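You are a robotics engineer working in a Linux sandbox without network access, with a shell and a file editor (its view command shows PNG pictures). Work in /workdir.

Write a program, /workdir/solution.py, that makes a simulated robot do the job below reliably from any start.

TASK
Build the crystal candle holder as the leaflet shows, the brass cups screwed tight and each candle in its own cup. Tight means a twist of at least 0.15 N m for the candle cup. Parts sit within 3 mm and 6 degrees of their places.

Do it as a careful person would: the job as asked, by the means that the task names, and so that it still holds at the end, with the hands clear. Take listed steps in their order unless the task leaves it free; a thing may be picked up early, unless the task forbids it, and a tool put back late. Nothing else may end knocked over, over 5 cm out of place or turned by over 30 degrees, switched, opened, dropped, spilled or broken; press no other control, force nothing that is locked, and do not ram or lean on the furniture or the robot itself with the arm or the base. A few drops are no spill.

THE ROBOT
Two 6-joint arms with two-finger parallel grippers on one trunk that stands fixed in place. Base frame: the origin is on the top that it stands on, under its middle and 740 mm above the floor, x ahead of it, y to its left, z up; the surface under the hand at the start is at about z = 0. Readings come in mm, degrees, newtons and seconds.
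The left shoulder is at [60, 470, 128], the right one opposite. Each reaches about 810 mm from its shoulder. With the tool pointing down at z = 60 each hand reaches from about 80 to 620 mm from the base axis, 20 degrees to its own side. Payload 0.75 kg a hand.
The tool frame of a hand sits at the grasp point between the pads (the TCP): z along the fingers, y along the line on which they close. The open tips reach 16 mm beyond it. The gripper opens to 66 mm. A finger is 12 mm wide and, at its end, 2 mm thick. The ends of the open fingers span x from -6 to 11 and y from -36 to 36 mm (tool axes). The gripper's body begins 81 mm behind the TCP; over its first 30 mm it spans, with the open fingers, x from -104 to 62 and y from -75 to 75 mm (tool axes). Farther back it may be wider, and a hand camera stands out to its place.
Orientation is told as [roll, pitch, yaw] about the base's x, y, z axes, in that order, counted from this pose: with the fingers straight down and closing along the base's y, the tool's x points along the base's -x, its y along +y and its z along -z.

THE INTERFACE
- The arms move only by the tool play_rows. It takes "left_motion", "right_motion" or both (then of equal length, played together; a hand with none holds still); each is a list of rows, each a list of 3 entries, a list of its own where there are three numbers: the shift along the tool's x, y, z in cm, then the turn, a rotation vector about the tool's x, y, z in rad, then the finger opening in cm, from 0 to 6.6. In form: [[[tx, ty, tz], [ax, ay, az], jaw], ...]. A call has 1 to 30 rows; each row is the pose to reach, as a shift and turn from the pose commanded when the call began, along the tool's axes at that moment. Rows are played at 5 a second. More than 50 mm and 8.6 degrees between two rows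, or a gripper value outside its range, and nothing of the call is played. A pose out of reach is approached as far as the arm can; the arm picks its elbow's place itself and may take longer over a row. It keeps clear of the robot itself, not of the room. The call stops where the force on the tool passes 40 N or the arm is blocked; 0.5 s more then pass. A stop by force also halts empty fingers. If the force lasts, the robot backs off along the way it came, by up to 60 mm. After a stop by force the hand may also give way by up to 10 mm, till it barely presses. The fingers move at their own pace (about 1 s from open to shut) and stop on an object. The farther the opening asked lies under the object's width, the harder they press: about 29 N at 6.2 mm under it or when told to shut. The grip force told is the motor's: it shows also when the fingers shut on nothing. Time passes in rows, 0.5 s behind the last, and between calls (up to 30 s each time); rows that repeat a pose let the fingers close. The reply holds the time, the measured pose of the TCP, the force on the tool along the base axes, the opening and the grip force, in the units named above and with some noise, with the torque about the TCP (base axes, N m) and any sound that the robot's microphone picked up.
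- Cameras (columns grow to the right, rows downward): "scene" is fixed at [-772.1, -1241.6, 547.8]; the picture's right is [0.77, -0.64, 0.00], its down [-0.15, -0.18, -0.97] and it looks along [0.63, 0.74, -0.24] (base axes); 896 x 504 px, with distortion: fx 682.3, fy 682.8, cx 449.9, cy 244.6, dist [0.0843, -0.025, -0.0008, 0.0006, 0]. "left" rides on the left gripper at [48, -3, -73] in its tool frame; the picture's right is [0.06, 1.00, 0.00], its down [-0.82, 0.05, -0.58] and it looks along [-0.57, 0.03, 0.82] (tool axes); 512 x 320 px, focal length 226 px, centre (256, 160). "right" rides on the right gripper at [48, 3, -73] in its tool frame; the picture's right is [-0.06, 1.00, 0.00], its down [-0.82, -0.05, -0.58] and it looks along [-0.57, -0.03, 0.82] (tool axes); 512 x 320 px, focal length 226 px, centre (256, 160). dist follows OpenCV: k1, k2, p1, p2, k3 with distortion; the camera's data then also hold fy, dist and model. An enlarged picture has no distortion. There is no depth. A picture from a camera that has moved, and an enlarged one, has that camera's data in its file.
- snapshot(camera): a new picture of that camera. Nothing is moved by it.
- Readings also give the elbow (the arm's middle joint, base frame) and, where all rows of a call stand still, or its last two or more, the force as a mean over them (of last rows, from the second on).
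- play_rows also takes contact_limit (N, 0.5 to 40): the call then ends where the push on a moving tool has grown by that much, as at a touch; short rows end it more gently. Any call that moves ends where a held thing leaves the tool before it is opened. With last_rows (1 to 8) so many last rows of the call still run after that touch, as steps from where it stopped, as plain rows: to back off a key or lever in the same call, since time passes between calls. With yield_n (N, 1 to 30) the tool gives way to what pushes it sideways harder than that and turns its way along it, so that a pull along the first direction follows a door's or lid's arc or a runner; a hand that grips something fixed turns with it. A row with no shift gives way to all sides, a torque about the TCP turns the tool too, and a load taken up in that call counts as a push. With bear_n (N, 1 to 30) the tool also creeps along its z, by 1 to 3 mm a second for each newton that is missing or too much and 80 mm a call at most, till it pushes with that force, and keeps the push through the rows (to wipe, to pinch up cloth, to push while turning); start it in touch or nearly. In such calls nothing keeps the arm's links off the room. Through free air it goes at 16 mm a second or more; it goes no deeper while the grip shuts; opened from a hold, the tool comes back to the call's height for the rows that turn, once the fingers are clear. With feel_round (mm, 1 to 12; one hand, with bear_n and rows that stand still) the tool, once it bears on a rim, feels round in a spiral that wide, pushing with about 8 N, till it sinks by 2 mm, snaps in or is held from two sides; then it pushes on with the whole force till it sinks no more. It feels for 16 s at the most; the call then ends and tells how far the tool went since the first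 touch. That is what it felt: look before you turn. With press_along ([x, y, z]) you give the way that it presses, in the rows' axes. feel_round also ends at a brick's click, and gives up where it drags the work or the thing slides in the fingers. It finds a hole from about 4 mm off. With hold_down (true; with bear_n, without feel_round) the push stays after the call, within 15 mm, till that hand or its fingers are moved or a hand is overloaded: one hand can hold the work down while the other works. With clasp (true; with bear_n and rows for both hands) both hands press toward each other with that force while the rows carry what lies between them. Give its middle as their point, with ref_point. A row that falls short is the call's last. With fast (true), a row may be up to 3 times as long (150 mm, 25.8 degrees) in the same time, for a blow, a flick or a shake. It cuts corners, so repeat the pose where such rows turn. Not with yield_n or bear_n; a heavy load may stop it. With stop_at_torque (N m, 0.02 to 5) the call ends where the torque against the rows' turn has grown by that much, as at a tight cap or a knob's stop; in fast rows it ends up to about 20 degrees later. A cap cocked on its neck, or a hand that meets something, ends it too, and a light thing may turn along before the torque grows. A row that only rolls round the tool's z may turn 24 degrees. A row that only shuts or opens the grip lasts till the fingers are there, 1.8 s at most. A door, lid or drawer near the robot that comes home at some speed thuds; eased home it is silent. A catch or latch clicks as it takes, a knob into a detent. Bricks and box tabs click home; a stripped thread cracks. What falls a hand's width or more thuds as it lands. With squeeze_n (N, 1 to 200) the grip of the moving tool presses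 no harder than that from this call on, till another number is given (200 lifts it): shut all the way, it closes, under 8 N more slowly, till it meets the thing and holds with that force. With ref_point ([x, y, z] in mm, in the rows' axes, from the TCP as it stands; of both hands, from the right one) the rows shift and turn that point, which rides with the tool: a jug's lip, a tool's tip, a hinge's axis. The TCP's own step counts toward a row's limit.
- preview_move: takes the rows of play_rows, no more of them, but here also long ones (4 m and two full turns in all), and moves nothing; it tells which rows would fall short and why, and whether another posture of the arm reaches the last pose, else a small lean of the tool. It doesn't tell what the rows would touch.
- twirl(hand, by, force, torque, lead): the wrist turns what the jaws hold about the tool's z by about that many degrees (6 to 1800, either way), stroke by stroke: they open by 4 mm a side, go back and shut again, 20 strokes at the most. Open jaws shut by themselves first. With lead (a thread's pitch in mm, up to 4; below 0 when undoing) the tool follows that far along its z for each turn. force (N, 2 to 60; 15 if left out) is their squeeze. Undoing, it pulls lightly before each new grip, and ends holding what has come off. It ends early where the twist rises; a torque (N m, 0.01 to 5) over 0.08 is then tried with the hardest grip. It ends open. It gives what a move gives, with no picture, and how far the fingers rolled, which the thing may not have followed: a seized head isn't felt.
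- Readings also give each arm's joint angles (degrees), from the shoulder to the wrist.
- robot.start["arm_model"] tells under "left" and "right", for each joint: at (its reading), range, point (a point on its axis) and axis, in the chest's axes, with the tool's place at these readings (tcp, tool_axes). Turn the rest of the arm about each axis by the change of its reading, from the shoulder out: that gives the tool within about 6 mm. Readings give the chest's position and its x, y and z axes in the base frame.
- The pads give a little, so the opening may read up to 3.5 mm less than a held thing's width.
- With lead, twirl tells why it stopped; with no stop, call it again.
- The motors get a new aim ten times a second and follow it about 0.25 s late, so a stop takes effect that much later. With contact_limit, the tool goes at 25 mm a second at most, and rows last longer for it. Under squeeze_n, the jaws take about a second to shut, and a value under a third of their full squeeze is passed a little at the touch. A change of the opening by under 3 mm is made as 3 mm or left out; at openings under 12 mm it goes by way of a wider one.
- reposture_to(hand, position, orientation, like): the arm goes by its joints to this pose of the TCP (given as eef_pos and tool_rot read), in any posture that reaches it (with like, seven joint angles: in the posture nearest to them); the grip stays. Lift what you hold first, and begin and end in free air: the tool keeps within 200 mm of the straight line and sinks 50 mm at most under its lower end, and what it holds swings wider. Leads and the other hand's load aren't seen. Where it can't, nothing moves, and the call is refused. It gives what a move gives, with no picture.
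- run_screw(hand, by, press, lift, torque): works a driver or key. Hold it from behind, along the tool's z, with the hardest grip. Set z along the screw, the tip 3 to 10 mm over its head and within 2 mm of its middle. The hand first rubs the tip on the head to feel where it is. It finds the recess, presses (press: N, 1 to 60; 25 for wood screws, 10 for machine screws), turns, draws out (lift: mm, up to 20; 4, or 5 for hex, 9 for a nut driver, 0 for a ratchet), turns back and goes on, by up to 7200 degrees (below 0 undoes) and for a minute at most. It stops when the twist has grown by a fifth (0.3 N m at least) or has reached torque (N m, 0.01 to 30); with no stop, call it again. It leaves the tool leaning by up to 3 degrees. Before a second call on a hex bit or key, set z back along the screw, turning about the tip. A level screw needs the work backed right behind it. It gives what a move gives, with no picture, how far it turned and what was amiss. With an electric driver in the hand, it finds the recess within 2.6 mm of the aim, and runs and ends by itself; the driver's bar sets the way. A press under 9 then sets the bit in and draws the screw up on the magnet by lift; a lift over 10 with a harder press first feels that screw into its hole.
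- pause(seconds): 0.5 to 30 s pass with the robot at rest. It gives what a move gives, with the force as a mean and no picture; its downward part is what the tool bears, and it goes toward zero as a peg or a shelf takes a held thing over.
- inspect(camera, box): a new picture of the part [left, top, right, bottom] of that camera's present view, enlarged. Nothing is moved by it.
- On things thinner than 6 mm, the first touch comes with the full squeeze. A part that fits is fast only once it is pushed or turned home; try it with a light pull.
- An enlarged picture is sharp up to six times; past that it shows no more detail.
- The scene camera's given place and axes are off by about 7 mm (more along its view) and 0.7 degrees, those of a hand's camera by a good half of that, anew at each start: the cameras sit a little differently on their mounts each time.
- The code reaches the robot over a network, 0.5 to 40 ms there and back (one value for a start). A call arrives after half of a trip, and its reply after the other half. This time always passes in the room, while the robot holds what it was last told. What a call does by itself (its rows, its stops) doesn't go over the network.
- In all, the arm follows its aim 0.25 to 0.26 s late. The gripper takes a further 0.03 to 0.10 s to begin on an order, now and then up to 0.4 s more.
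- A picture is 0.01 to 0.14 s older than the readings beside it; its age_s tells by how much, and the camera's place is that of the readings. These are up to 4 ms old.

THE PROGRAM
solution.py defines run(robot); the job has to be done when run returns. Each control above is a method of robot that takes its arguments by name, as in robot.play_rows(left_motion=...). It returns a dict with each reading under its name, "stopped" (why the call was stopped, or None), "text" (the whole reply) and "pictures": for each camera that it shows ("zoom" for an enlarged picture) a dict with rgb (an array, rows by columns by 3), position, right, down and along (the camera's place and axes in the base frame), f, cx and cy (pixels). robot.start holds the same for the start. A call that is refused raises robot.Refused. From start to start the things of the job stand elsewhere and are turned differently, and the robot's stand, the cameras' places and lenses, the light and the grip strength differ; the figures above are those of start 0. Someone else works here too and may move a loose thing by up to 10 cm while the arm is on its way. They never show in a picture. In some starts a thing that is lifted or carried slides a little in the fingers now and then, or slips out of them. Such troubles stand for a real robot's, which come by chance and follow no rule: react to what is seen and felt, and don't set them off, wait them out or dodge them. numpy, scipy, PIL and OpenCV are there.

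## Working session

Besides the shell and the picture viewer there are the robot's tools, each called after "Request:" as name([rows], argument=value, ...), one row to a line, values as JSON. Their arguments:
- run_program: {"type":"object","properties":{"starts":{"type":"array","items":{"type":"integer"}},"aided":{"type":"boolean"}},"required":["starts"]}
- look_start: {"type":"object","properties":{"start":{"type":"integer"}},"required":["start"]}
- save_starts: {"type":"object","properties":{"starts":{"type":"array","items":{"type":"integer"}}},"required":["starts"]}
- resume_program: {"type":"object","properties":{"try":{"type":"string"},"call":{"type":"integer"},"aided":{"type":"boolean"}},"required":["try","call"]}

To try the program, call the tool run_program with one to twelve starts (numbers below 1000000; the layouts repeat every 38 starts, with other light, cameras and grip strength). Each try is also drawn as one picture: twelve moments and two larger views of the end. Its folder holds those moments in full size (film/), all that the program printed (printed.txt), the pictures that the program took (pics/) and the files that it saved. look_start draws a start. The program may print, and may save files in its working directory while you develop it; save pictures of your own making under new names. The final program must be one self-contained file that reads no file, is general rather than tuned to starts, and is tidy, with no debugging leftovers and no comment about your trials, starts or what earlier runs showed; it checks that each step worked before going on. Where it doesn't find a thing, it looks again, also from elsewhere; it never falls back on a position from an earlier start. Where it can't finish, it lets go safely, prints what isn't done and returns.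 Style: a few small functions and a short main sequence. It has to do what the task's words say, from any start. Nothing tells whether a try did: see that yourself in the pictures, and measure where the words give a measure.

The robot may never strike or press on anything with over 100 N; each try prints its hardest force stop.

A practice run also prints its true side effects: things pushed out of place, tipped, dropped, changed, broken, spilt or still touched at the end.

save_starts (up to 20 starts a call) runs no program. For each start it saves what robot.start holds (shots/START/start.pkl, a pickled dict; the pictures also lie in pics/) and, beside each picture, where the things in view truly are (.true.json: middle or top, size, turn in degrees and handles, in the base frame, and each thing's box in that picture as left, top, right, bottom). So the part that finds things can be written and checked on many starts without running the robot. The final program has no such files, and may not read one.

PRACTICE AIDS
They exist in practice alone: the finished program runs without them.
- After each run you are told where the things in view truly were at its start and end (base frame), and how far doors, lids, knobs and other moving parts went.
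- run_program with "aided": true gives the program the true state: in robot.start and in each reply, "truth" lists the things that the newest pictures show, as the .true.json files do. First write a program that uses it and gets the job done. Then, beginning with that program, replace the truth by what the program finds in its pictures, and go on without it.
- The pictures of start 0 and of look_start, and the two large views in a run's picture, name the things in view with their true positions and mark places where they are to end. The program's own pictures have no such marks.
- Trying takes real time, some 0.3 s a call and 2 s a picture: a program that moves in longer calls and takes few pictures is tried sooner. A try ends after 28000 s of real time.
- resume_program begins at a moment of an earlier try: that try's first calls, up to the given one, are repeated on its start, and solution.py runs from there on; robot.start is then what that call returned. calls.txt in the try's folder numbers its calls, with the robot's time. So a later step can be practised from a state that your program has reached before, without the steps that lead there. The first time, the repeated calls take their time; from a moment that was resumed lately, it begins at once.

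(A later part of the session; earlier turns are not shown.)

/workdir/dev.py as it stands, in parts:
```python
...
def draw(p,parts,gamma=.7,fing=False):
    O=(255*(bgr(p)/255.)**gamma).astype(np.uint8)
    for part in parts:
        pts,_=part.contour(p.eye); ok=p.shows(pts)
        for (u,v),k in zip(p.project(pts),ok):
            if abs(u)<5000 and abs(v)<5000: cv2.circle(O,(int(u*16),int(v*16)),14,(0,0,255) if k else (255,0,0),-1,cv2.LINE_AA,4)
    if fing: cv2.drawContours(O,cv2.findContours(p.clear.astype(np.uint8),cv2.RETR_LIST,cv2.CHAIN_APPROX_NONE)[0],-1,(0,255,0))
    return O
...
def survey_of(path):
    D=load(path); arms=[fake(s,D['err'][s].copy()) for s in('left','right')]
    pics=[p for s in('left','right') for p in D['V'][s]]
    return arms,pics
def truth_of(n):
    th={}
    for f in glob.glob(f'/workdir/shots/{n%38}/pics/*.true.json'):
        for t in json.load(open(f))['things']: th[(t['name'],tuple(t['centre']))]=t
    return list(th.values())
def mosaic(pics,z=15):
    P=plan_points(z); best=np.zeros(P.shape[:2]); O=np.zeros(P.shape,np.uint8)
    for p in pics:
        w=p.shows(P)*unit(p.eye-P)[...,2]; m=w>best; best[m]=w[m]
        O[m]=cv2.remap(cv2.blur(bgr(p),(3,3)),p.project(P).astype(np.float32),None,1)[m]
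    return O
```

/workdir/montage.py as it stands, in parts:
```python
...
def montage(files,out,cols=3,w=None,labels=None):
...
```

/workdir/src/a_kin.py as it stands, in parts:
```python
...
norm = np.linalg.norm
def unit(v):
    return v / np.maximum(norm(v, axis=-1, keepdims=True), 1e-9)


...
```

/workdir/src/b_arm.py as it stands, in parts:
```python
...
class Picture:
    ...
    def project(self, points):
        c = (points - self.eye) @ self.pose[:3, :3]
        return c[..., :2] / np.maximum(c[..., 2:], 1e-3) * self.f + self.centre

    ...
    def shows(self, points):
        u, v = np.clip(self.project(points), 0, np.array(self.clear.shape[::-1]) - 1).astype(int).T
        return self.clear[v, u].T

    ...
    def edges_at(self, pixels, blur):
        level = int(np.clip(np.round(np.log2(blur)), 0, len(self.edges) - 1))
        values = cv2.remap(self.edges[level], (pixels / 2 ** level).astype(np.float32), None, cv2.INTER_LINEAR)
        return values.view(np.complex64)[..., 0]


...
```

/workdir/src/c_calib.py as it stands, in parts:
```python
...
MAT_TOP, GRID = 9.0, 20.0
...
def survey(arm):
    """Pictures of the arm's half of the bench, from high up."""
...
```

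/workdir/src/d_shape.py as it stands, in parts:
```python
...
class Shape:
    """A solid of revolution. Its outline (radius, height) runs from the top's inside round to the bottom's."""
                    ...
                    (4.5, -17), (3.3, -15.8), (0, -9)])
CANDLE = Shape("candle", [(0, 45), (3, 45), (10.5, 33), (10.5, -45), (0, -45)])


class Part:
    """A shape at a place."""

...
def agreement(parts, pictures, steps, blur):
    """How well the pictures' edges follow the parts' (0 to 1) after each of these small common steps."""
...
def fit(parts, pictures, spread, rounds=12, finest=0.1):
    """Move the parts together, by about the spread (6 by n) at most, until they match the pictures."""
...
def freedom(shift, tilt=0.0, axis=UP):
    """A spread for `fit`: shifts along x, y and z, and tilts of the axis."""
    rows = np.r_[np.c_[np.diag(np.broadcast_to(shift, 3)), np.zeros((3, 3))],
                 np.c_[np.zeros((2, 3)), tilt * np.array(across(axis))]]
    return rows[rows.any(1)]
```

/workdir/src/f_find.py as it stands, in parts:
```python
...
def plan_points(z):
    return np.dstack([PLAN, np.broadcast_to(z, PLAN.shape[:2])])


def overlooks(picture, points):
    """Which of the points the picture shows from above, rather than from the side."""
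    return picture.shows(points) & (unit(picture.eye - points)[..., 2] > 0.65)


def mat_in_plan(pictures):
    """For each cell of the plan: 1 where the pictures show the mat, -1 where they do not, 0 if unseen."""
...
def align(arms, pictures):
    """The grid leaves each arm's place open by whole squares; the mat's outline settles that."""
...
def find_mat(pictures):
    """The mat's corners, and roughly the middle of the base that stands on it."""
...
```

```bash
cd /workdir; cat lab.py dev.py exp.py montage.py; ls runs | tail -30; ls shots | head -50
```

```text
import pickle,time
np.set_printoptions(precision=2,suppress=True,linewidth=200)
def dump(name,obj):
    def conv(o):
        if isinstance(o,Picture): return dict(PIC={k:(cv2.imencode('.png',v)[1] if k in('rgb','seamless') else v) for k,v in o.__dict__.items() if k not in('clear','edges')})
        if isinstance(o,(list,tuple)): return [conv(x) for x in o]
        if isinstance(o,dict): return {k:conv(v) for k,v in o.items()}
        return o
    pickle.dump(conv(obj),open(name,'wb'))
ERR5=dict(left=[0.00737, 0.0044, 0.00405, -0.02964, 0.03906, 0.02075, -4.73016, -6.74713, 0.78407, 1.43519, -3.73254, 0.78516, 0.00204, -0.00149, 0.00072, -7e-05, -0.00496],
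right=[0.04123, 0.00935, -0.00254, -0.13057, -0.0058, 0.02515, 4.94493, -6.61463, 1.9042, 4.73694, 4.68819, -0.61655, 0.00064, -0.00047, -0.00033, -0.01036, -0.01054])
def setup5(robot):
    arms={s:Arm(robot,s) for s in('left','right')}
    for s,a in arms.items():
        a.anchor(); a.straight(shifted(a.pose(),UP*max(0,280-a.pose()[2,3]))) if a.get('joint angles')[3]>50 else a.follow([a.joints()+rad([0,-25,25,0,0,0])])
        a.follow([PARKED]); a.error=np.array(ERR5[s]); a.error[6:8]-=dict(left=(-14.5,-9.7),right=(5.8,-10.3))[s]
    return arms['left'],arms['right']
def tool_at(p,az,tilt):
    """tool pointing down, leaning by tilt so that it points toward azimuth az; tilt>0: camera underneath, <0: camera on top"""
    R=turn(rad(az)*UP)@turn(-rad(abs(tilt))*Y)@DOWN
    if tilt<0: R=R@turn(np.pi*UP)
    return frame(np.array(p,float),R)
def view_at(P,az,tilt,dist):
    T=tool_at([0,0,0],az,tilt); c=np.array([48,0,-73])+dist*unit(np.array([-.25,0,1]))
    return shifted(T,np.array(P)-apply(T,c))

def go(a,T,z=260):
    here=a.pose()
    if here[2,3]<z-5: a.straight(shifted(here,UP*(z-here[2,3])))
    a.follow([a.joints(shifted(T,UP*max(0,z-T[2,3])))]); a.straight(T); a.settle(T)
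def tell(a,txt,T=None):
    print(txt,a.side,'t',a.reading['time_s'],'pos',a.pose()[:3,3],'' if T is None else ('off',a.pose()[:3,3]-T[:3,3],np.degrees(rotvec(T[:3,:3].T@a.pose()[:3,:3]))),'F',a.get('contact_force'),'w',a.width(),a.get('finger_force'),a.reading['stopped'])
def grab(a,T,width,**o):
    a.set_jaw(min(66,width+16))
    pre=shifted(T,-T[:3,2]*35); go(a,pre); a.straight(T,step=8); a.settle(T,within=.7); tell(a,'at',T)
    a.set_jaw(0,**o); tell(a,'shut',T); a.straight(shifted(T,UP*40),step=10); tell(a,'lift')
def drop(a,T,width):
    go(a,shifted(T,UP*20)); a.straight(shifted(T,UP*.5),step=4); tell(a,'down',T); a.set_jaw(min(66,width+12)); a.straight(shifted(T,-T[:3,2]*40),step=10)

_call=Arm.call
LOG=[]
def logged(self,name,**k):
    r=_call(self,name,**k)
    LOG.append(name)
    open('log.txt','a').write(f"{len(LOG)} {self.side} {name} { {a:b for a,b in k.items() if 'motion' not in a} } rows {len(k.get(self.side+'_motion',[]))} q {np.degrees(self.read_joints())} prev aim {None if self.aim is None else np.degrees(solve(self.side,self.aim))} || {[l for l in self.reading['text'].splitlines() if not l.startswith(('left_','right_','chest','time_s'))]} {k.get(self.side+'_motion',[''])[-1]}\n")
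    return r
Arm.call=logged
import glob,pickle,time,sys,json
for _f in sorted(glob.glob('/workdir/src/*.py')): exec(compile(open(_f).read(),_f,'exec'))
from montage import montage
np.set_printoptions(precision=2,suppress=True,linewidth=200)
def load(name):
    def conv(o):
        if isinstance(o,dict) and 'PIC' in o:
            p=Picture.__new__(Picture); p.__dict__.update({k:(cv2.imdecode(v,-1) if k in('rgb','seamless') and v.ndim<3 and min(v.shape+(1,)*(v.ndim==1))==1 else v) for k,v in o['PIC'].items()}); p.__dict__.setdefault('seamless',np.ones(p.rgb.shape[:2],np.uint8)); return p
        if isinstance(o,(list,tuple)): return [conv(x) for x in o]
        if isinstance(o,dict): return {k:conv(v) for k,v in o.items()}
        return o
    return conv(pickle.load(open(name,'rb')))
class FakeRobot: start={}
def fake(side,err=None):
    a=Arm(FakeRobot,side)
    if err is not None: a.error=err
    return a
def bgr(p): return p.rgb[...,::-1].copy()

def draw(p,parts,gamma=.7,fing=False):
    O=(255*(bgr(p)/255.)**gamma).astype(np.uint8)
    for part in parts:
        pts,_=part.contour(p.eye); ok=p.shows(pts)
        for (u,v),k in zip(p.project(pts),ok):
            if abs(u)<5000 and abs(v)<5000: cv2.circle(O,(int(u*16),int(v*16)),14,(0,0,255) if k else (255,0,0),-1,cv2.LINE_AA,4)
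    if fing: cv2.drawContours(O,cv2.findContours(p.clear.astype(np.uint8),cv2.RETR_LIST,cv2.CHAIN_APPROX_NONE)[0],-1,(0,255,0))
    return O
def pp(p): return f'{p.shape.name} {p.centre} tilt {np.degrees(angle(p.axis,UP)):.1f} ax {p.axis} s {p.score:.2f}'
def survey_of(path):
    D=load(path); arms=[fake(s,D['err'][s].copy()) for s in('left','right')]
    pics=[p for s in('left','right') for p in D['V'][s]]
    return arms,pics
def truth_of(n):
    th={}
    for f in glob.glob(f'/workdir/shots/{n%38}/pics/*.true.json'):
        for t in json.load(open(f))['things']: th[(t['name'],tuple(t['centre']))]=t
    return list(th.values())
def mosaic(pics,z=15):
    P=plan_points(z); best=np.zeros(P.shape[:2]); O=np.zeros(P.shape,np.uint8)
    for p in pics:
        w=p.shows(P)*unit(p.eye-P)[...,2]; m=w>best; best[m]=w[m]
        O[m]=cv2.remap(cv2.blur(bgr(p),(3,3)),p.project(P).astype(np.float32),None,1)[m]
    return O
def run(robot):
    arms={s:Arm(robot,s) for s in('left','right')}
    for a in arms.values():
        a.anchor(); a.straight(shifted(a.pose(),UP*max(0,280-a.pose()[2,3]))) if a.get('joint angles')[3]>50 else a.follow([a.joints()+rad([0,-25,25,0,0,0])])
        a.follow([PARKED])
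    V={}; truth={}
    for s,a in arms.items():
        V[s]=survey(a)
        print(s,round(calibrate(a,V[s]),3),np.degrees(a.error[:6]).round(1),a.error[6:12].round(1),np.degrees(a.error[15:]).round(1))
    dump('survey.pkl',dict(V=V,err={s:a.error for s,a in arms.items()}))
import sys,cv2,numpy as np
def montage(files,out,cols=3,w=None,labels=None):
    ims=[cv2.imread(f) if isinstance(f,str) else f for f in files]
    if w: ims=[cv2.resize(i,(w,int(i.shape[0]*w/i.shape[1])),interpolation=cv2.INTER_AREA if w<i.shape[1] else cv2.INTER_CUBIC) for i in ims]
    H=max(i.shape[0] for i in ims);W=max(i.shape[1] for i in ims)
    rows=(len(ims)+cols-1)//cols
    M=np.zeros((rows*H,cols*W,3),np.uint8)
    for k,i in enumerate(ims):
        M[k//cols*H:k//cols*H+i.shape[0],k%cols*W:k%cols*W+i.shape[1]]=i
        if labels: cv2.putText(M,str(labels[k]),(k%cols*W+4,k//cols*H+16),0,0.5,(0,0,255),1,cv2.LINE_AA)
    cv2.imwrite(out,M)
002_start1
004_start6
005_start5
006_start16
006_start5
007_start5
008_start0
008_start3
008_start5
009_start5
010_start5
011_start5
012_start5
013_start5
014_start0
014_start12
014_start13
014_start23
014_start27
014_start3
0
1
10
11
12
13
14
15
16
17
18
19
2
20
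21
22
23
24
25
26
27
28
29
3
30
31
32
33
34
35
36
37
4
5
6
7
8
9
```

View /workdir/start0/pics/000_scene.png

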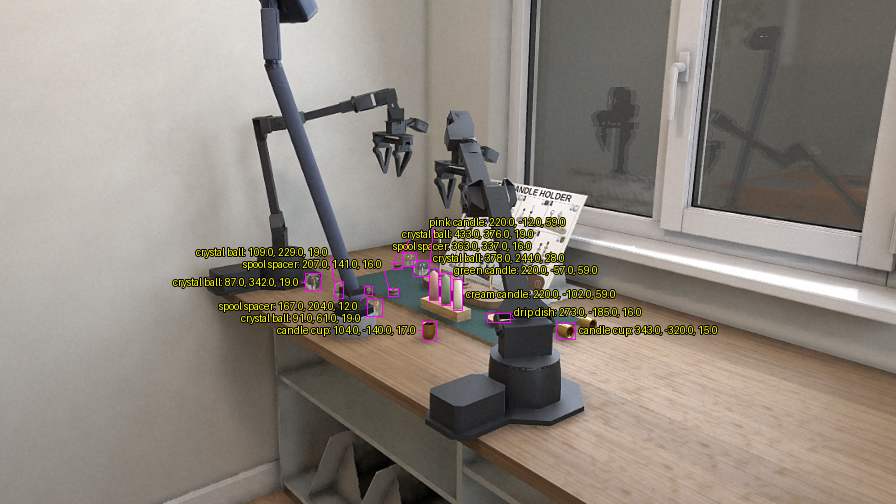

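```bash
cd /workdir; cat > t.py <<'E'
from dev import *
ims=[]
for n in (0,3,13):
    arms,pics=survey_of(f'runs/014_start{n}/survey.pkl'); align(arms,pics)
    M=mosaic(pics); ims.append(cv2.resize(M[::-1,::-1],None,fx=1.3,fy=1.3))
montage(ims,'v/m.png',cols=3)
print(json.dumps(truth_of(0))[:2500])
E
python t.py; ls runs/014_start0; ls runs/014_start0/pics | head -3; ls runs/014_start0/pics | wc -l
```

```text
[{"name": "crystal ball", "centre": [378.0, 244.0, 28.0], "size": [45.0, 45.0, 38.0], "yaw": 121.0, "tilt": 0, "foot_top_z": [9.0, 47.0], "box": [197, 56, 228, 88]}, {"name": "spool spacer", "centre": [167.0, 204.0, 12.0], "size": [26.0, 26.0, 14.0], "yaw": -165.0, "tilt": 33, "foot_top_z": [-2.0, 26.0]}, {"name": "crystal ball", "centre": [91.0, 61.0, 19.0], "size": [45.0, 45.0, 38.0], "yaw": -144.0, "tilt": 0, "foot_top_z": [0.0, 38.0]}, {"name": "drip dish", "centre": [273.0, -185.0, 16.0], "size": [54.0, 54.0, 14.0], "yaw": -32.0, "tilt": 0, "foot_top_z": [9.0, 23.0]}, {"name": "green candle", "centre": [220.0, -57.0, 59.0], "size": [21.0, 21.0, 90.0], "yaw": -90.0, "tilt": 0, "foot_top_z": [14.0, 104.0]}, {"name": "spool spacer", "centre": [207.0, 141.0, 16.0], "size": [26.0, 26.0, 14.0], "yaw": -25.0, "tilt": 0, "foot_top_z": [9.0, 23.0]}, {"name": "crystal ball", "centre": [109.0, 229.0, 19.0], "size": [45.0, 45.0, 38.0], "yaw": 178.0, "tilt": 0, "foot_top_z": [0.0, 38.0]}, {"name": "spool spacer", "centre": [363.0, 337.0, 16.0], "size": [26.0, 26.0, 14.0], "yaw": 49.0, "tilt": 0, "foot_top_z": [9.0, 23.0], "box": [267, 51, 285, 72]}, {"name": "crystal ball", "centre": [87.0, 342.0, 19.0], "size": [45.0, 45.0, 38.0], "yaw": -40.0, "tilt": 0, "foot_top_z": [0.0, 38.0]}, {"name": "drip dish", "centre": [256.0, -278.0, 16.0], "size": [54.0, 54.0, 14.0], "yaw":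 173.0, "tilt": 0, "foot_top_z": [9.0, 23.0]}, {"name": "cream candle", "centre": [220.0, -102.0, 59.0], "size": [21.0, 21.0, 90.0], "yaw": -90.0, "tilt": 0, "foot_top_z": [14.0, 104.0]}, {"name": "crystal ball", "centre": [433.0, 376.0, 19.0], "size": [45.0, 45.0, 38.0], "yaw": -125.0, "tilt": 0, "foot_top_z": [0.0, 38.0], "box": [282, 93, 309, 121]}, {"name": "drip dish", "centre": [359.0, -174.0, 16.0], "size": [54.0, 54.0, 14.0], "yaw": -83.0, "tilt": 0, "foot_top_z": [9.0, 23.0]}, {"name": "pink candle", "centre": [220.0, -12.0, 59.0], "size": [21.0, 21.0, 90.0], "yaw": -90.0, "tilt": 0, "foot_top_z": [14.0, 104.0]}, {"name": "candle cup", "centre": [104.0, -140.0, 17.0], "size": [30.0, 30.0, 34.0], "yaw": -51.0, "tilt": 0, "foot_top_z": [0.0, 34.0]}, {"name": "candle cup", "centre": [343.0, -320.0, 15.0], "size": [30.0, 30.0, 34.0], "yaw": 178.0, "tilt": 90, "foot_top_z": [-5.0, 35.0]}]
calls.txt
film
film.png
log.txt
pics
printed.txt
solution.py
survey.pkl
000_left.json
000_left.png
000_right.json
222
```

View /workdir/v/m.png

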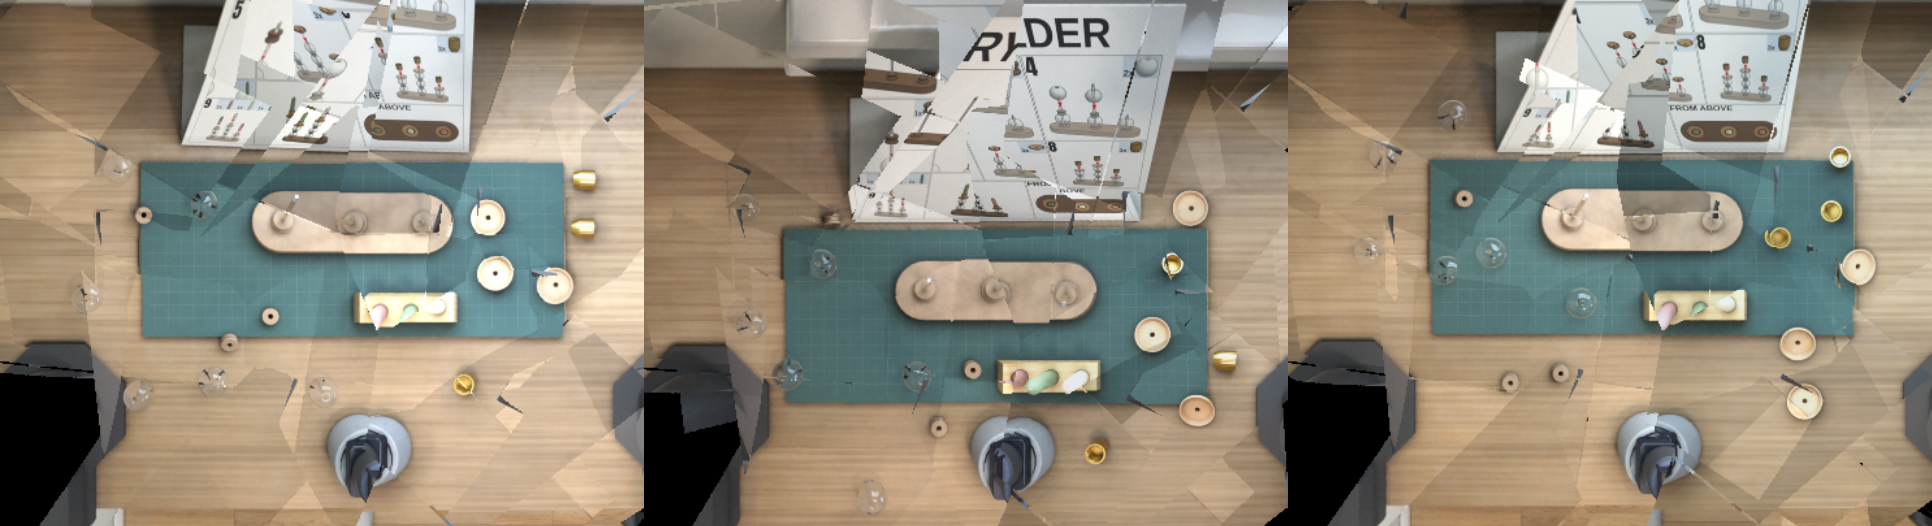

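```bash
cd /workdir; df -h . | tail -1; du -sh runs/014_start0 runs/014_start0/*; cat runs/014_start0/printed.txt; cat > t.py <<'E'
from dev import *
def plan_edges(pictures,heights):
    points, field, count = plan_points(heights), 0, 0
    for picture in pictures:
        seen = overlooks(picture, points)
        if seen.any():
            pixels = picture.project(points)
            along_x = unit(picture.project(points + X) - pixels) @ [1, 1j]
            field = field + seen * picture.edges_at(pixels, picture.f / (picture.eye[2] - 20)) * np.conj(along_x) ** 2
            count = count + seen
    return field / np.sqrt(count * (count + 1.0) + 1e-6)
def rnd(field,radius):
    offset = CELL * (np.arange(-18, 19)[:, None] - 1j * np.arange(-18, 19) + 1e-9)
    ring = np.exp(-((np.abs(offset) - radius) / 2.5) ** 2)
    kernel = ring * ((offset / np.abs(offset)) ** 2).imag / ring.sum()*2
    return cv2.filter2D(np.ascontiguousarray(field.imag), -1, kernel)
ims=[];ims2=[];ims3=[]
for n in (0,3,13):
    arms,pics=survey_of(f'runs/014_start{n}/survey.pkl'); align(arms,pics)
    (c0,c1),mid=find_mat(pics)
    on=np.all((PLAN>c0)&(PLAN<c1),-1)*9.
    t=time.time();F=plan_edges(pics,on+19);print(time.time()-t)
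    R=rnd(F,22.5);F2=plan_edges(pics,on+14); R2=rnd(F2,12)+rnd(F2,4)
    v=lambda R,s:cv2.cvtColor(cv2.resize(np.clip(R*s,0,255).astype(np.uint8)[::-1,::-1],None,fx=1.2,fy=1.2),8)
    ims.append(v(R,1000)); ims2.append(v(R2,500)); ims3.append(v(cv2.GaussianBlur(np.abs(F.imag),(0,0),4),2000))
montage(ims+ims2+ims3,'v/m.png',cols=3)
E
python t.py
```

```text
/dev/vda        252G  2.6G   79G   4% /
52M	runs/014_start0
left 0.999 [-0.4  0.5 -0.3  1.1 -1.6  1.6] [ 9.1 -2.  -0.1 -3.6 -2.4  3.5] [-0.  -0.3]
right 0.999 [-0.3 -0.5  0.   0.7 -0.8  5.1] [-8.9 -1.1  1.  -1.1 -1.9  2.2] [-0.1  0.5]
2.0432639122009277
1.911149501800537
1.9805634021759033
```

View /workdir/v/m.png

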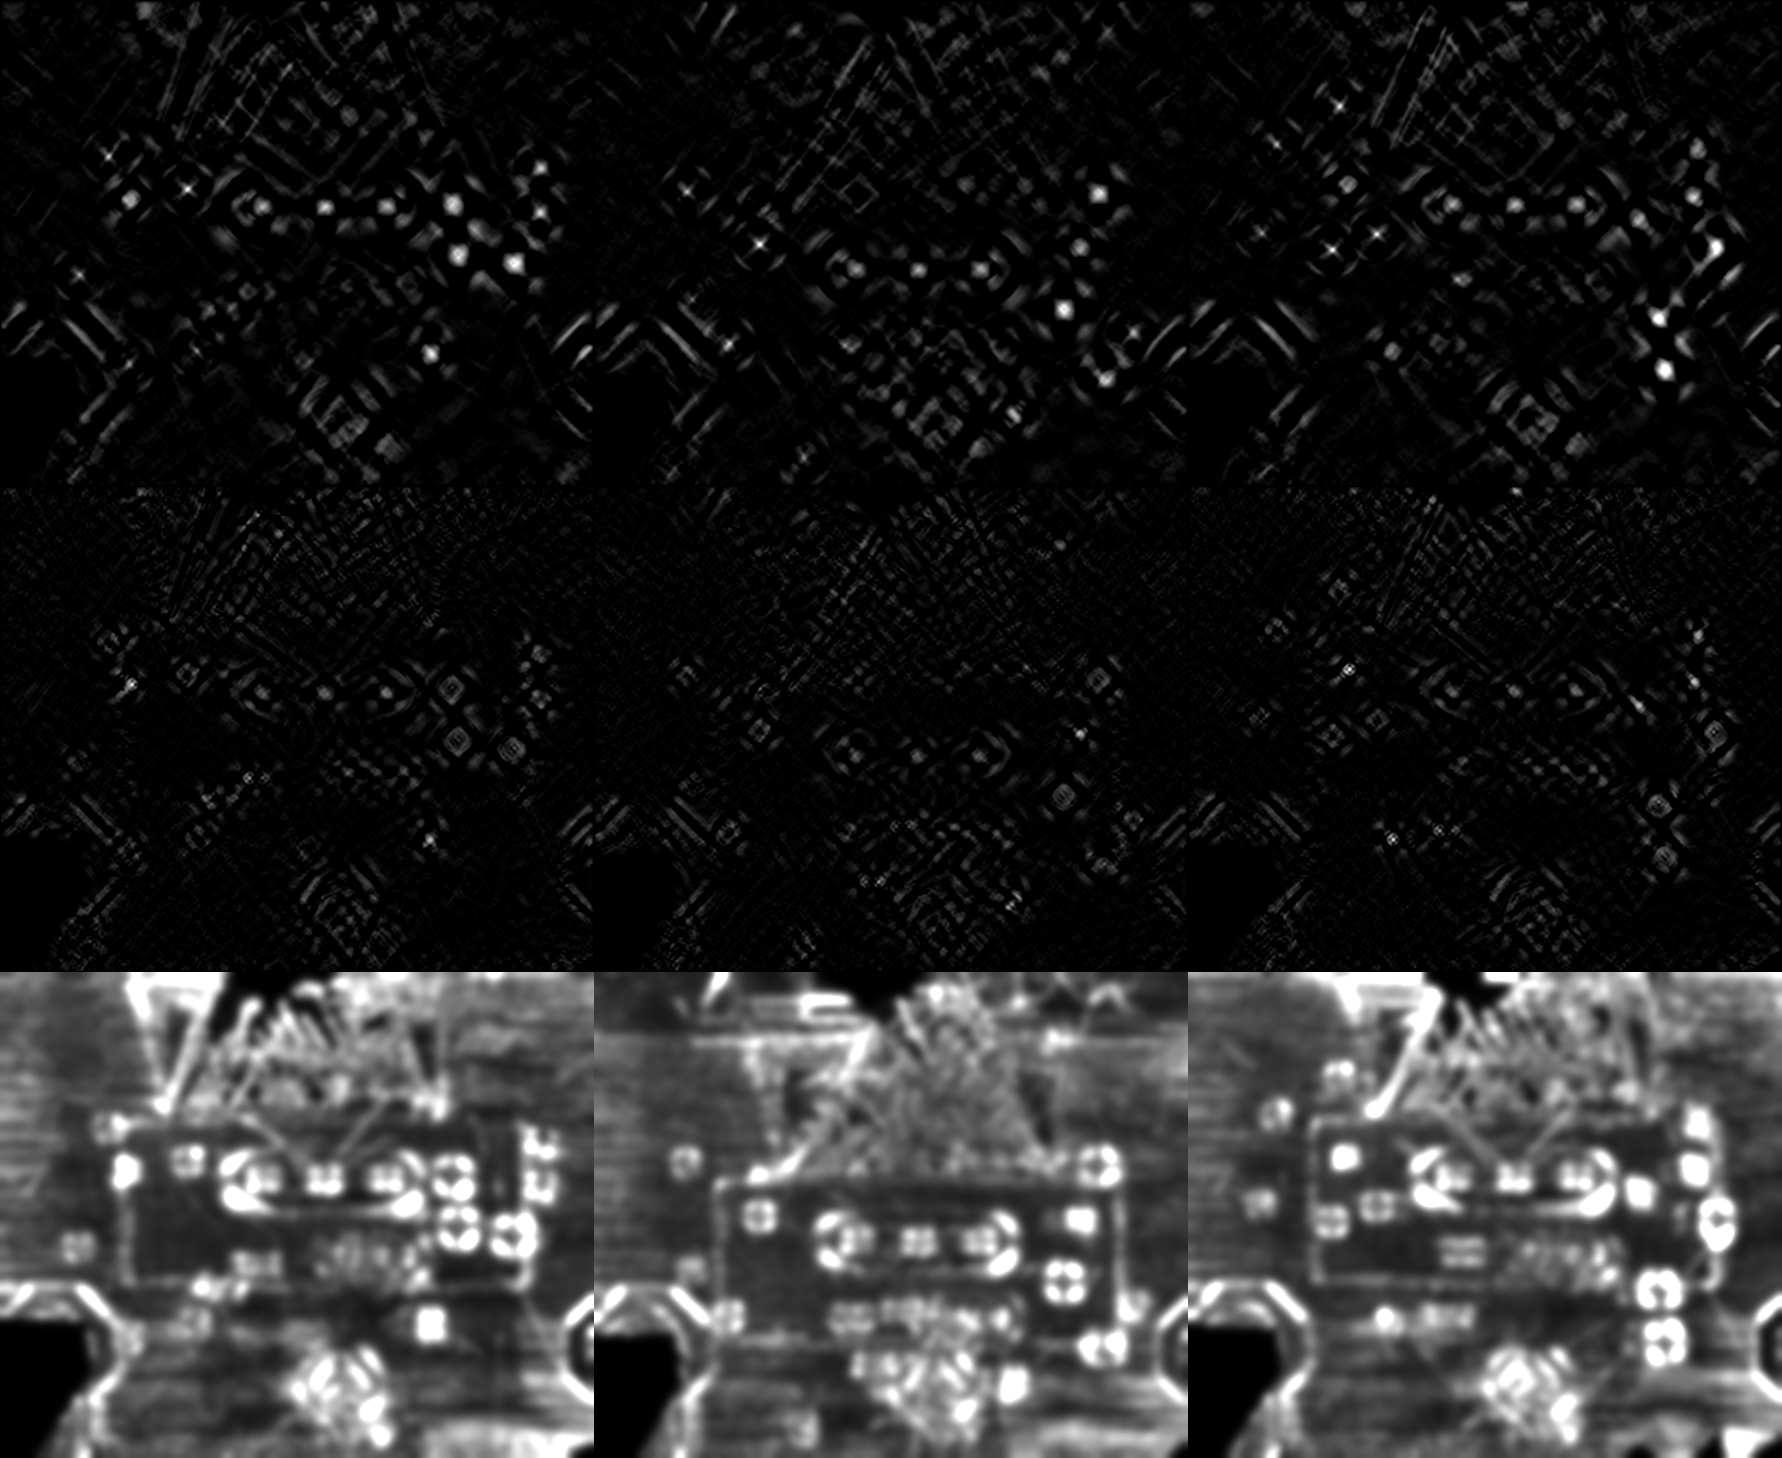

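```bash
cd /workdir; cat > t.py <<'E'
from dev import *
for n in (0,3,13,12,23,27):
    arms,pics=survey_of(f'runs/014_start{n}/survey.pkl'); b=[a.error[6:8].copy() for a in arms]
    left, right = (mat_in_plan([p for p in pics if p.side == arm.side]) for arm in arms)
    squares = [np.array(n) * GRID for n in itertools.product(range(-2, 3), repeat=2)]
    print(n,b); print(np.array([(left * np.roll(right, (s / CELL).astype(int), (0, 1))).sum() for s in squares]).reshape(5,5))
    align(arms,pics); print([a.error[6:8] for a in arms])
    if n in(0,3,13):
        ims=[cv2.resize(mosaic([p for p in pics if p.side==s],9)[::-1,::-1],None,fx=1.3,fy=1.3) for s in('left','right')]
        globals().setdefault('I',[]).extend(ims)
montage(I[0::2]+I[1::2],'v/m.png',cols=3)
E
python t.py
```

```text
0 [array([ 9.13, -1.97]), array([-8.91, -1.11])]
[[30166 30273 29907 30853 31935]
 [39088 40433 40283 40606 41259]
 [53614 56528 55947 54789 54016]
 [67096 72735 72086 69425 68138]
 [51339 54362 53886 52858 52698]]
[array([-0.98,  9.57]), array([ 0.98, -9.57])]
3 [array([-3.5 , -1.85]), array([-9.79, -3.15])]
[[41907 42065 41181 42420 43420]
 [56797 57951 56785 57395 57737]
 [70743 74397 72933 72667 72794]
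 [56614 57945 57093 58144 59201]
 [42746 42847 42130 44075 46028]]
[array([ 3.15, 10.65]), array([ -3.15, -10.65])]
13 [array([-8.58, -0.31]), array([1.44, 2.39])]
[[59505 60872 60387 60383 58873]
 [73706 76907 75901 75414 73679]
 [57865 59553 59049 59304 58447]
 [44434 45382 45104 45883 45680]
 [36953 37202 36864 37870 37812]]
[array([4.99, 8.65]), array([-4.99, -8.65])]
12 [array([-9.47,  1.59]), array([ 8.34, -1.14])]
[[54475 56788 56353 54869 54001]
 [68772 74048 73203 70661 69320]
 [54458 57033 57202 56436 56294]
 [40080 41090 41784 42442 43520]
 [31602 31661 32227 33605 34764]]
[array([ 1.1 , 11.37]), array([ -1.1 , -11.37])]
23 [array([ 0.35, -1.33]), array([-2.83, -0.36])]
[[39162 39718 38643 39079 39513]
 [52542 54851 53760 53380 52676]
 [66659 71400 69757 67971 66475]
 [50496 52969 51774 51204 50314]
 [36884 38022 37450 37955 37688]]
[array([1.59, 9.51]), array([-1.59, -9.51])]
27 [array([ 2.8 , -0.75]), array([ 1.15, -1.3 ])]
[[36295 36617 35074 35798 37812]
 [50215 52659 51407 50587 51436]
 [62860 68401 67582 64748 64719]
 [47633 49954 48951 48586 49163]
 [34542 34860 33923 34847 37228]]
[array([ 0.83, 10.28]), array([ -0.83, -10.28])]
```

View /workdir/v/m.png

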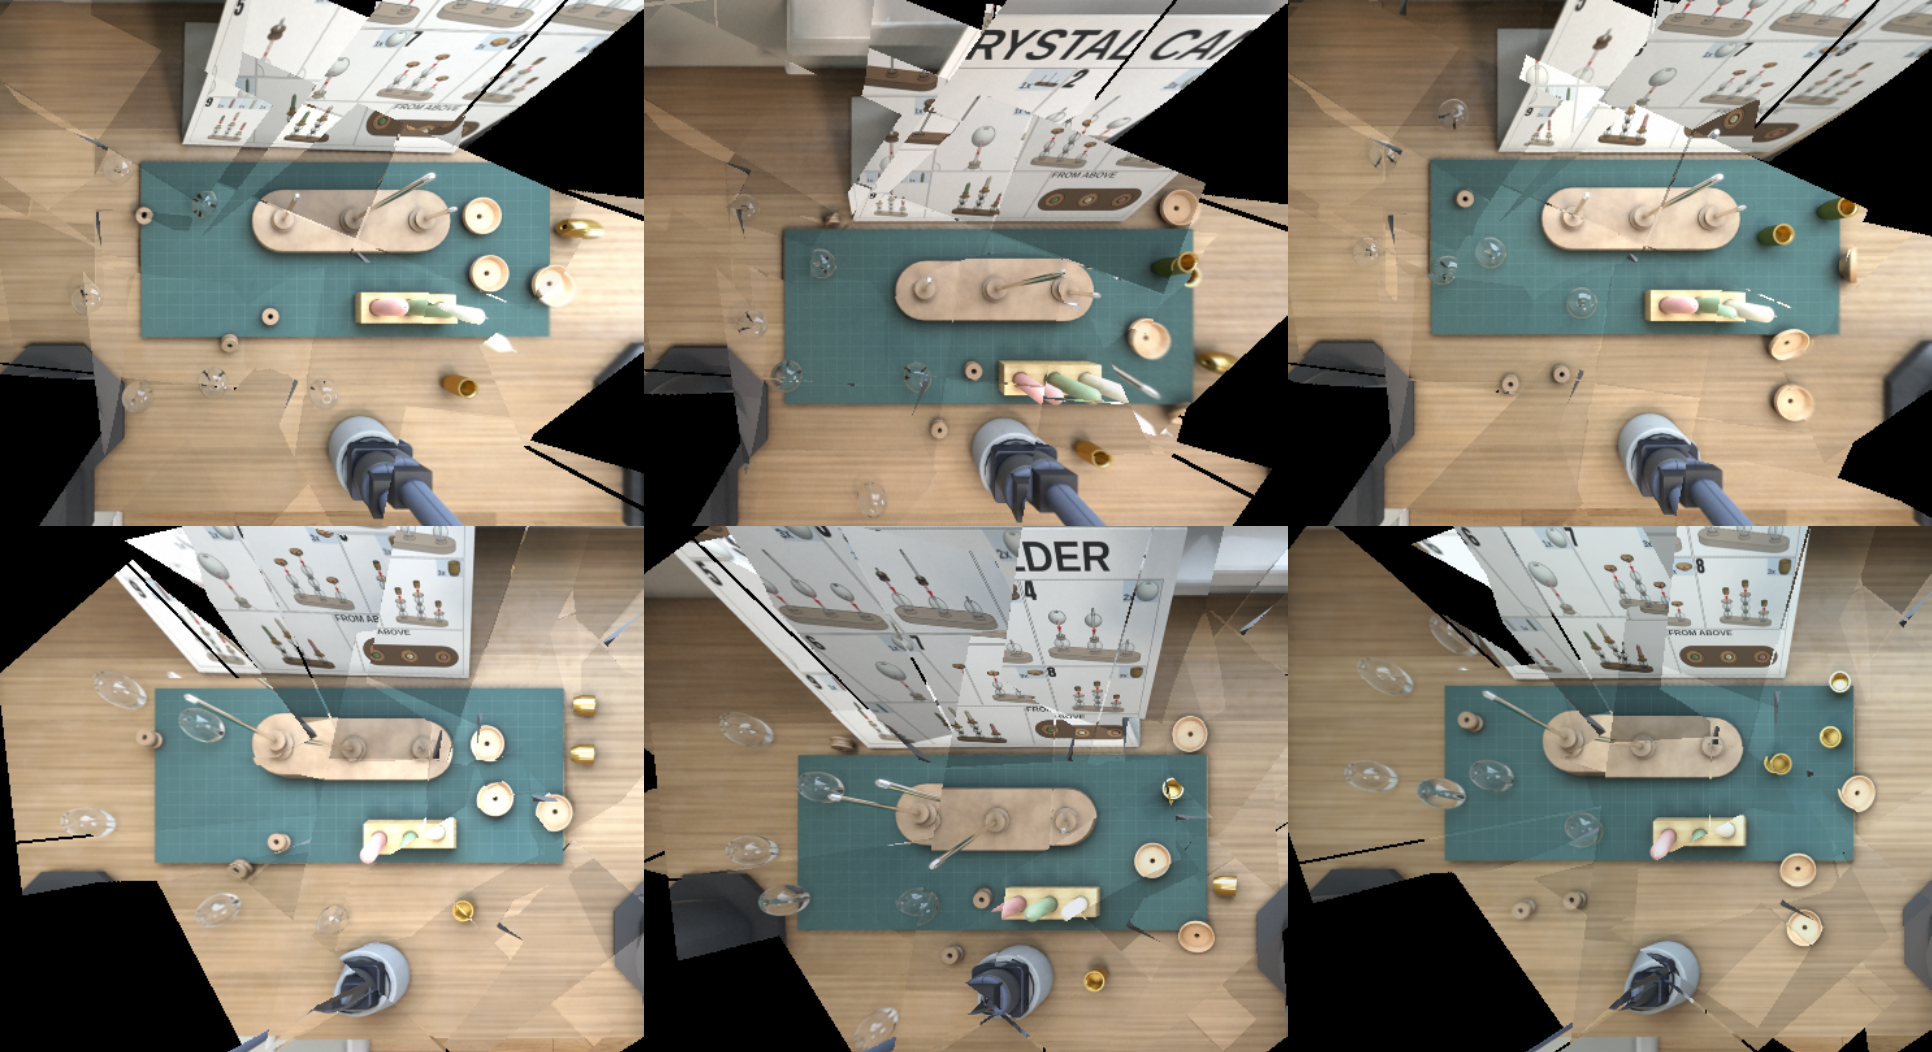

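```bash
cd /workdir; python - <<'E'
import re
s=open('src/d_shape.py').read()
s=s.replace('''CANDLE = Shape("candle", [(0, 45), (3, 45), (10.5, 33), (10.5, -45), (0, -45)])
''','''CANDLE = Shape("candle", [(0, 45), (3, 45), (10.5, 33), (10.5, -45), (0, -45)])
COLLAR = Shape("collar", [(3, 0), (14.5, 0), (14.5, -2), (12, -6), (19, -10.5), (19, -14), (0, -14)])
RODS = {name: Shape("rod", [(0, 0), (2.2, 0), (3, -0.8), (3, -length), (0, -length)])
        for name, length in dict(medium=107, tall=159, short=55).items()}
''')
open('src/d_shape.py','w').write(s)
E
cat > t.py <<'E'
from dev import *
def holder(m):
    parts=[]
    for name,y in zip(RODS,(100,0,-100)):
        parts+=[Part(COLLAR,[m[0],m[1]+y,42.5]),Part(RODS[name],[m[0],m[1]+y,42.5-RODS[name].bottom])]
    return parts
ims=[]
for n in (0,3,13,12,23,27):
    arms,pics=survey_of(f'runs/014_start{n}/survey.pkl')
    for s in('left','right'):
        P=[p for p in pics if p.side==s]; t=time.time()
        c,m=find_mat(P); H=holder(m)
        g=np.arange(-40,41,2.);steps=np.array([[x,y,0,0,0,0] for x in g for y in g])
        sc=agreement(H,P,steps,1.5); b=steps[sc.argmax()]
        far=norm(steps-b,axis=1)>8
        H=fit(holder(m+b[:2]),P,freedom([3,3,1]))
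        print(n,s,m,b[:2],round(sc.max(),3),round(sc[far].max(),3),H[2].centre,[round(h.score,2) for h in H],round(time.time()-t,1))
        if n==0:
            for p in P:
                for k in (0,2,4):
                    u,v=p.project(H[k].centre).astype(int)
                    if 90<u<p.rgb.shape[1]-90 and 70<v<p.rgb.shape[0]-70 and p.shows(H[k].centre[None])[0]:
                        ims.append(cv2.resize(np.vstack([draw(p,[])[v-50:v+50,u-70:u+70],draw(p,H)[v-50:v+50,u-70:u+70]]),None,fx=2,fy=2,interpolation=cv2.INTER_CUBIC))
montage(ims[:18],'v/m.png',cols=6)
E
python t.py
```

```text
0 left [365.39  16.67] [0. 8.] 0.429 0.222 [365.4   24.88  42.44] [np.float64(0.29), np.float64(0.47), np.float64(0.29), np.float64(0.47), np.float64(0.31), np.float64(0.39)] 1.6
0 right [346.36  36.69] [  0. -10.] 0.404 0.218 [345.44  25.44  42.4 ] [np.float64(0.29), np.float64(0.4), np.float64(0.32), np.float64(0.37), np.float64(0.31), np.float64(0.32)] 1.5
3 left [243.91  16.24] [ 2. 10.] 0.382 0.191 [245.35  24.94  42.42] [np.float64(0.28), np.float64(0.4), np.float64(0.25), np.float64(0.41), np.float64(0.29), np.float64(0.34)] 1.5
3 right [244.63  37.26] [  0. -12.] 0.361 0.21 [245.35  25.13  42.81] [np.float64(0.28), np.float64(0.29), np.float64(0.28), np.float64(0.36), np.float64(0.27), np.float64(0.29)] 1.7
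13 left [344.72  18.72] [0. 6.] 0.405 0.21 [345.37  25.07  42.64] [np.float64(0.31), np.float64(0.44), np.float64(0.29), np.float64(0.46), np.float64(0.3), np.float64(0.38)] 1.4
13 right [366.45  35.58] [ -2. -10.] 0.385 0.192 [365.45  25.8   42.15] [np.float64(0.25), np.float64(0.41), np.float64(0.31), np.float64(0.37), np.float64(0.32), np.float64(0.31)] 1.4
12 left [243.98  16.32] [0. 8.] 0.368 0.209 [245.26  24.94  42.45] [np.float64(0.31), np.float64(0.33), np.float64(0.25), np.float64(0.43), np.float64(0.27), np.float64(0.36)] 1.4
12 right [265.07  34.59] [ 0. -8.] 0.39 0.211 [265.2   25.25  42.68] [np.float64(0.28), np.float64(0.33), np.float64(0.29), np.float64(0.42), np.float64(0.28), np.float64(0.35)] 1.6
23 left [345.06  17.35] [0. 8.] 0.449 0.242 [345.3   25.08  42.56] [np.float64(0.29), np.float64(0.46), np.float64(0.31), np.float64(0.49), np.float64(0.33), np.float64(0.38)] 1.3
23 right [345.88  36.02] [  0. -10.] 0.363 0.163 [345.49  25.51  42.21] [np.float64(0.24), np.float64(0.43), np.float64(0.29), np.float64(0.33), np.float64(0.26), np.float64(0.31)] 1.4
27 left [344.5   16.84] [0. 8.] 0.402 0.229 [345.27  24.95  42.44] [np.float64(0.29), np.float64(0.48), np.float64(0.27), np.float64(0.45), np.float64(0.32), np.float64(0.39)] 1.4
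27 right [346.28  36.84] [  0. -10.] 0.376 0.198 [345.49  25.62  42.28] [np.float64(0.28), np.float64(0.41), np.float64(0.28), np.float64(0.33), np.float64(0.29), np.float64(0.3)] 1.4
```

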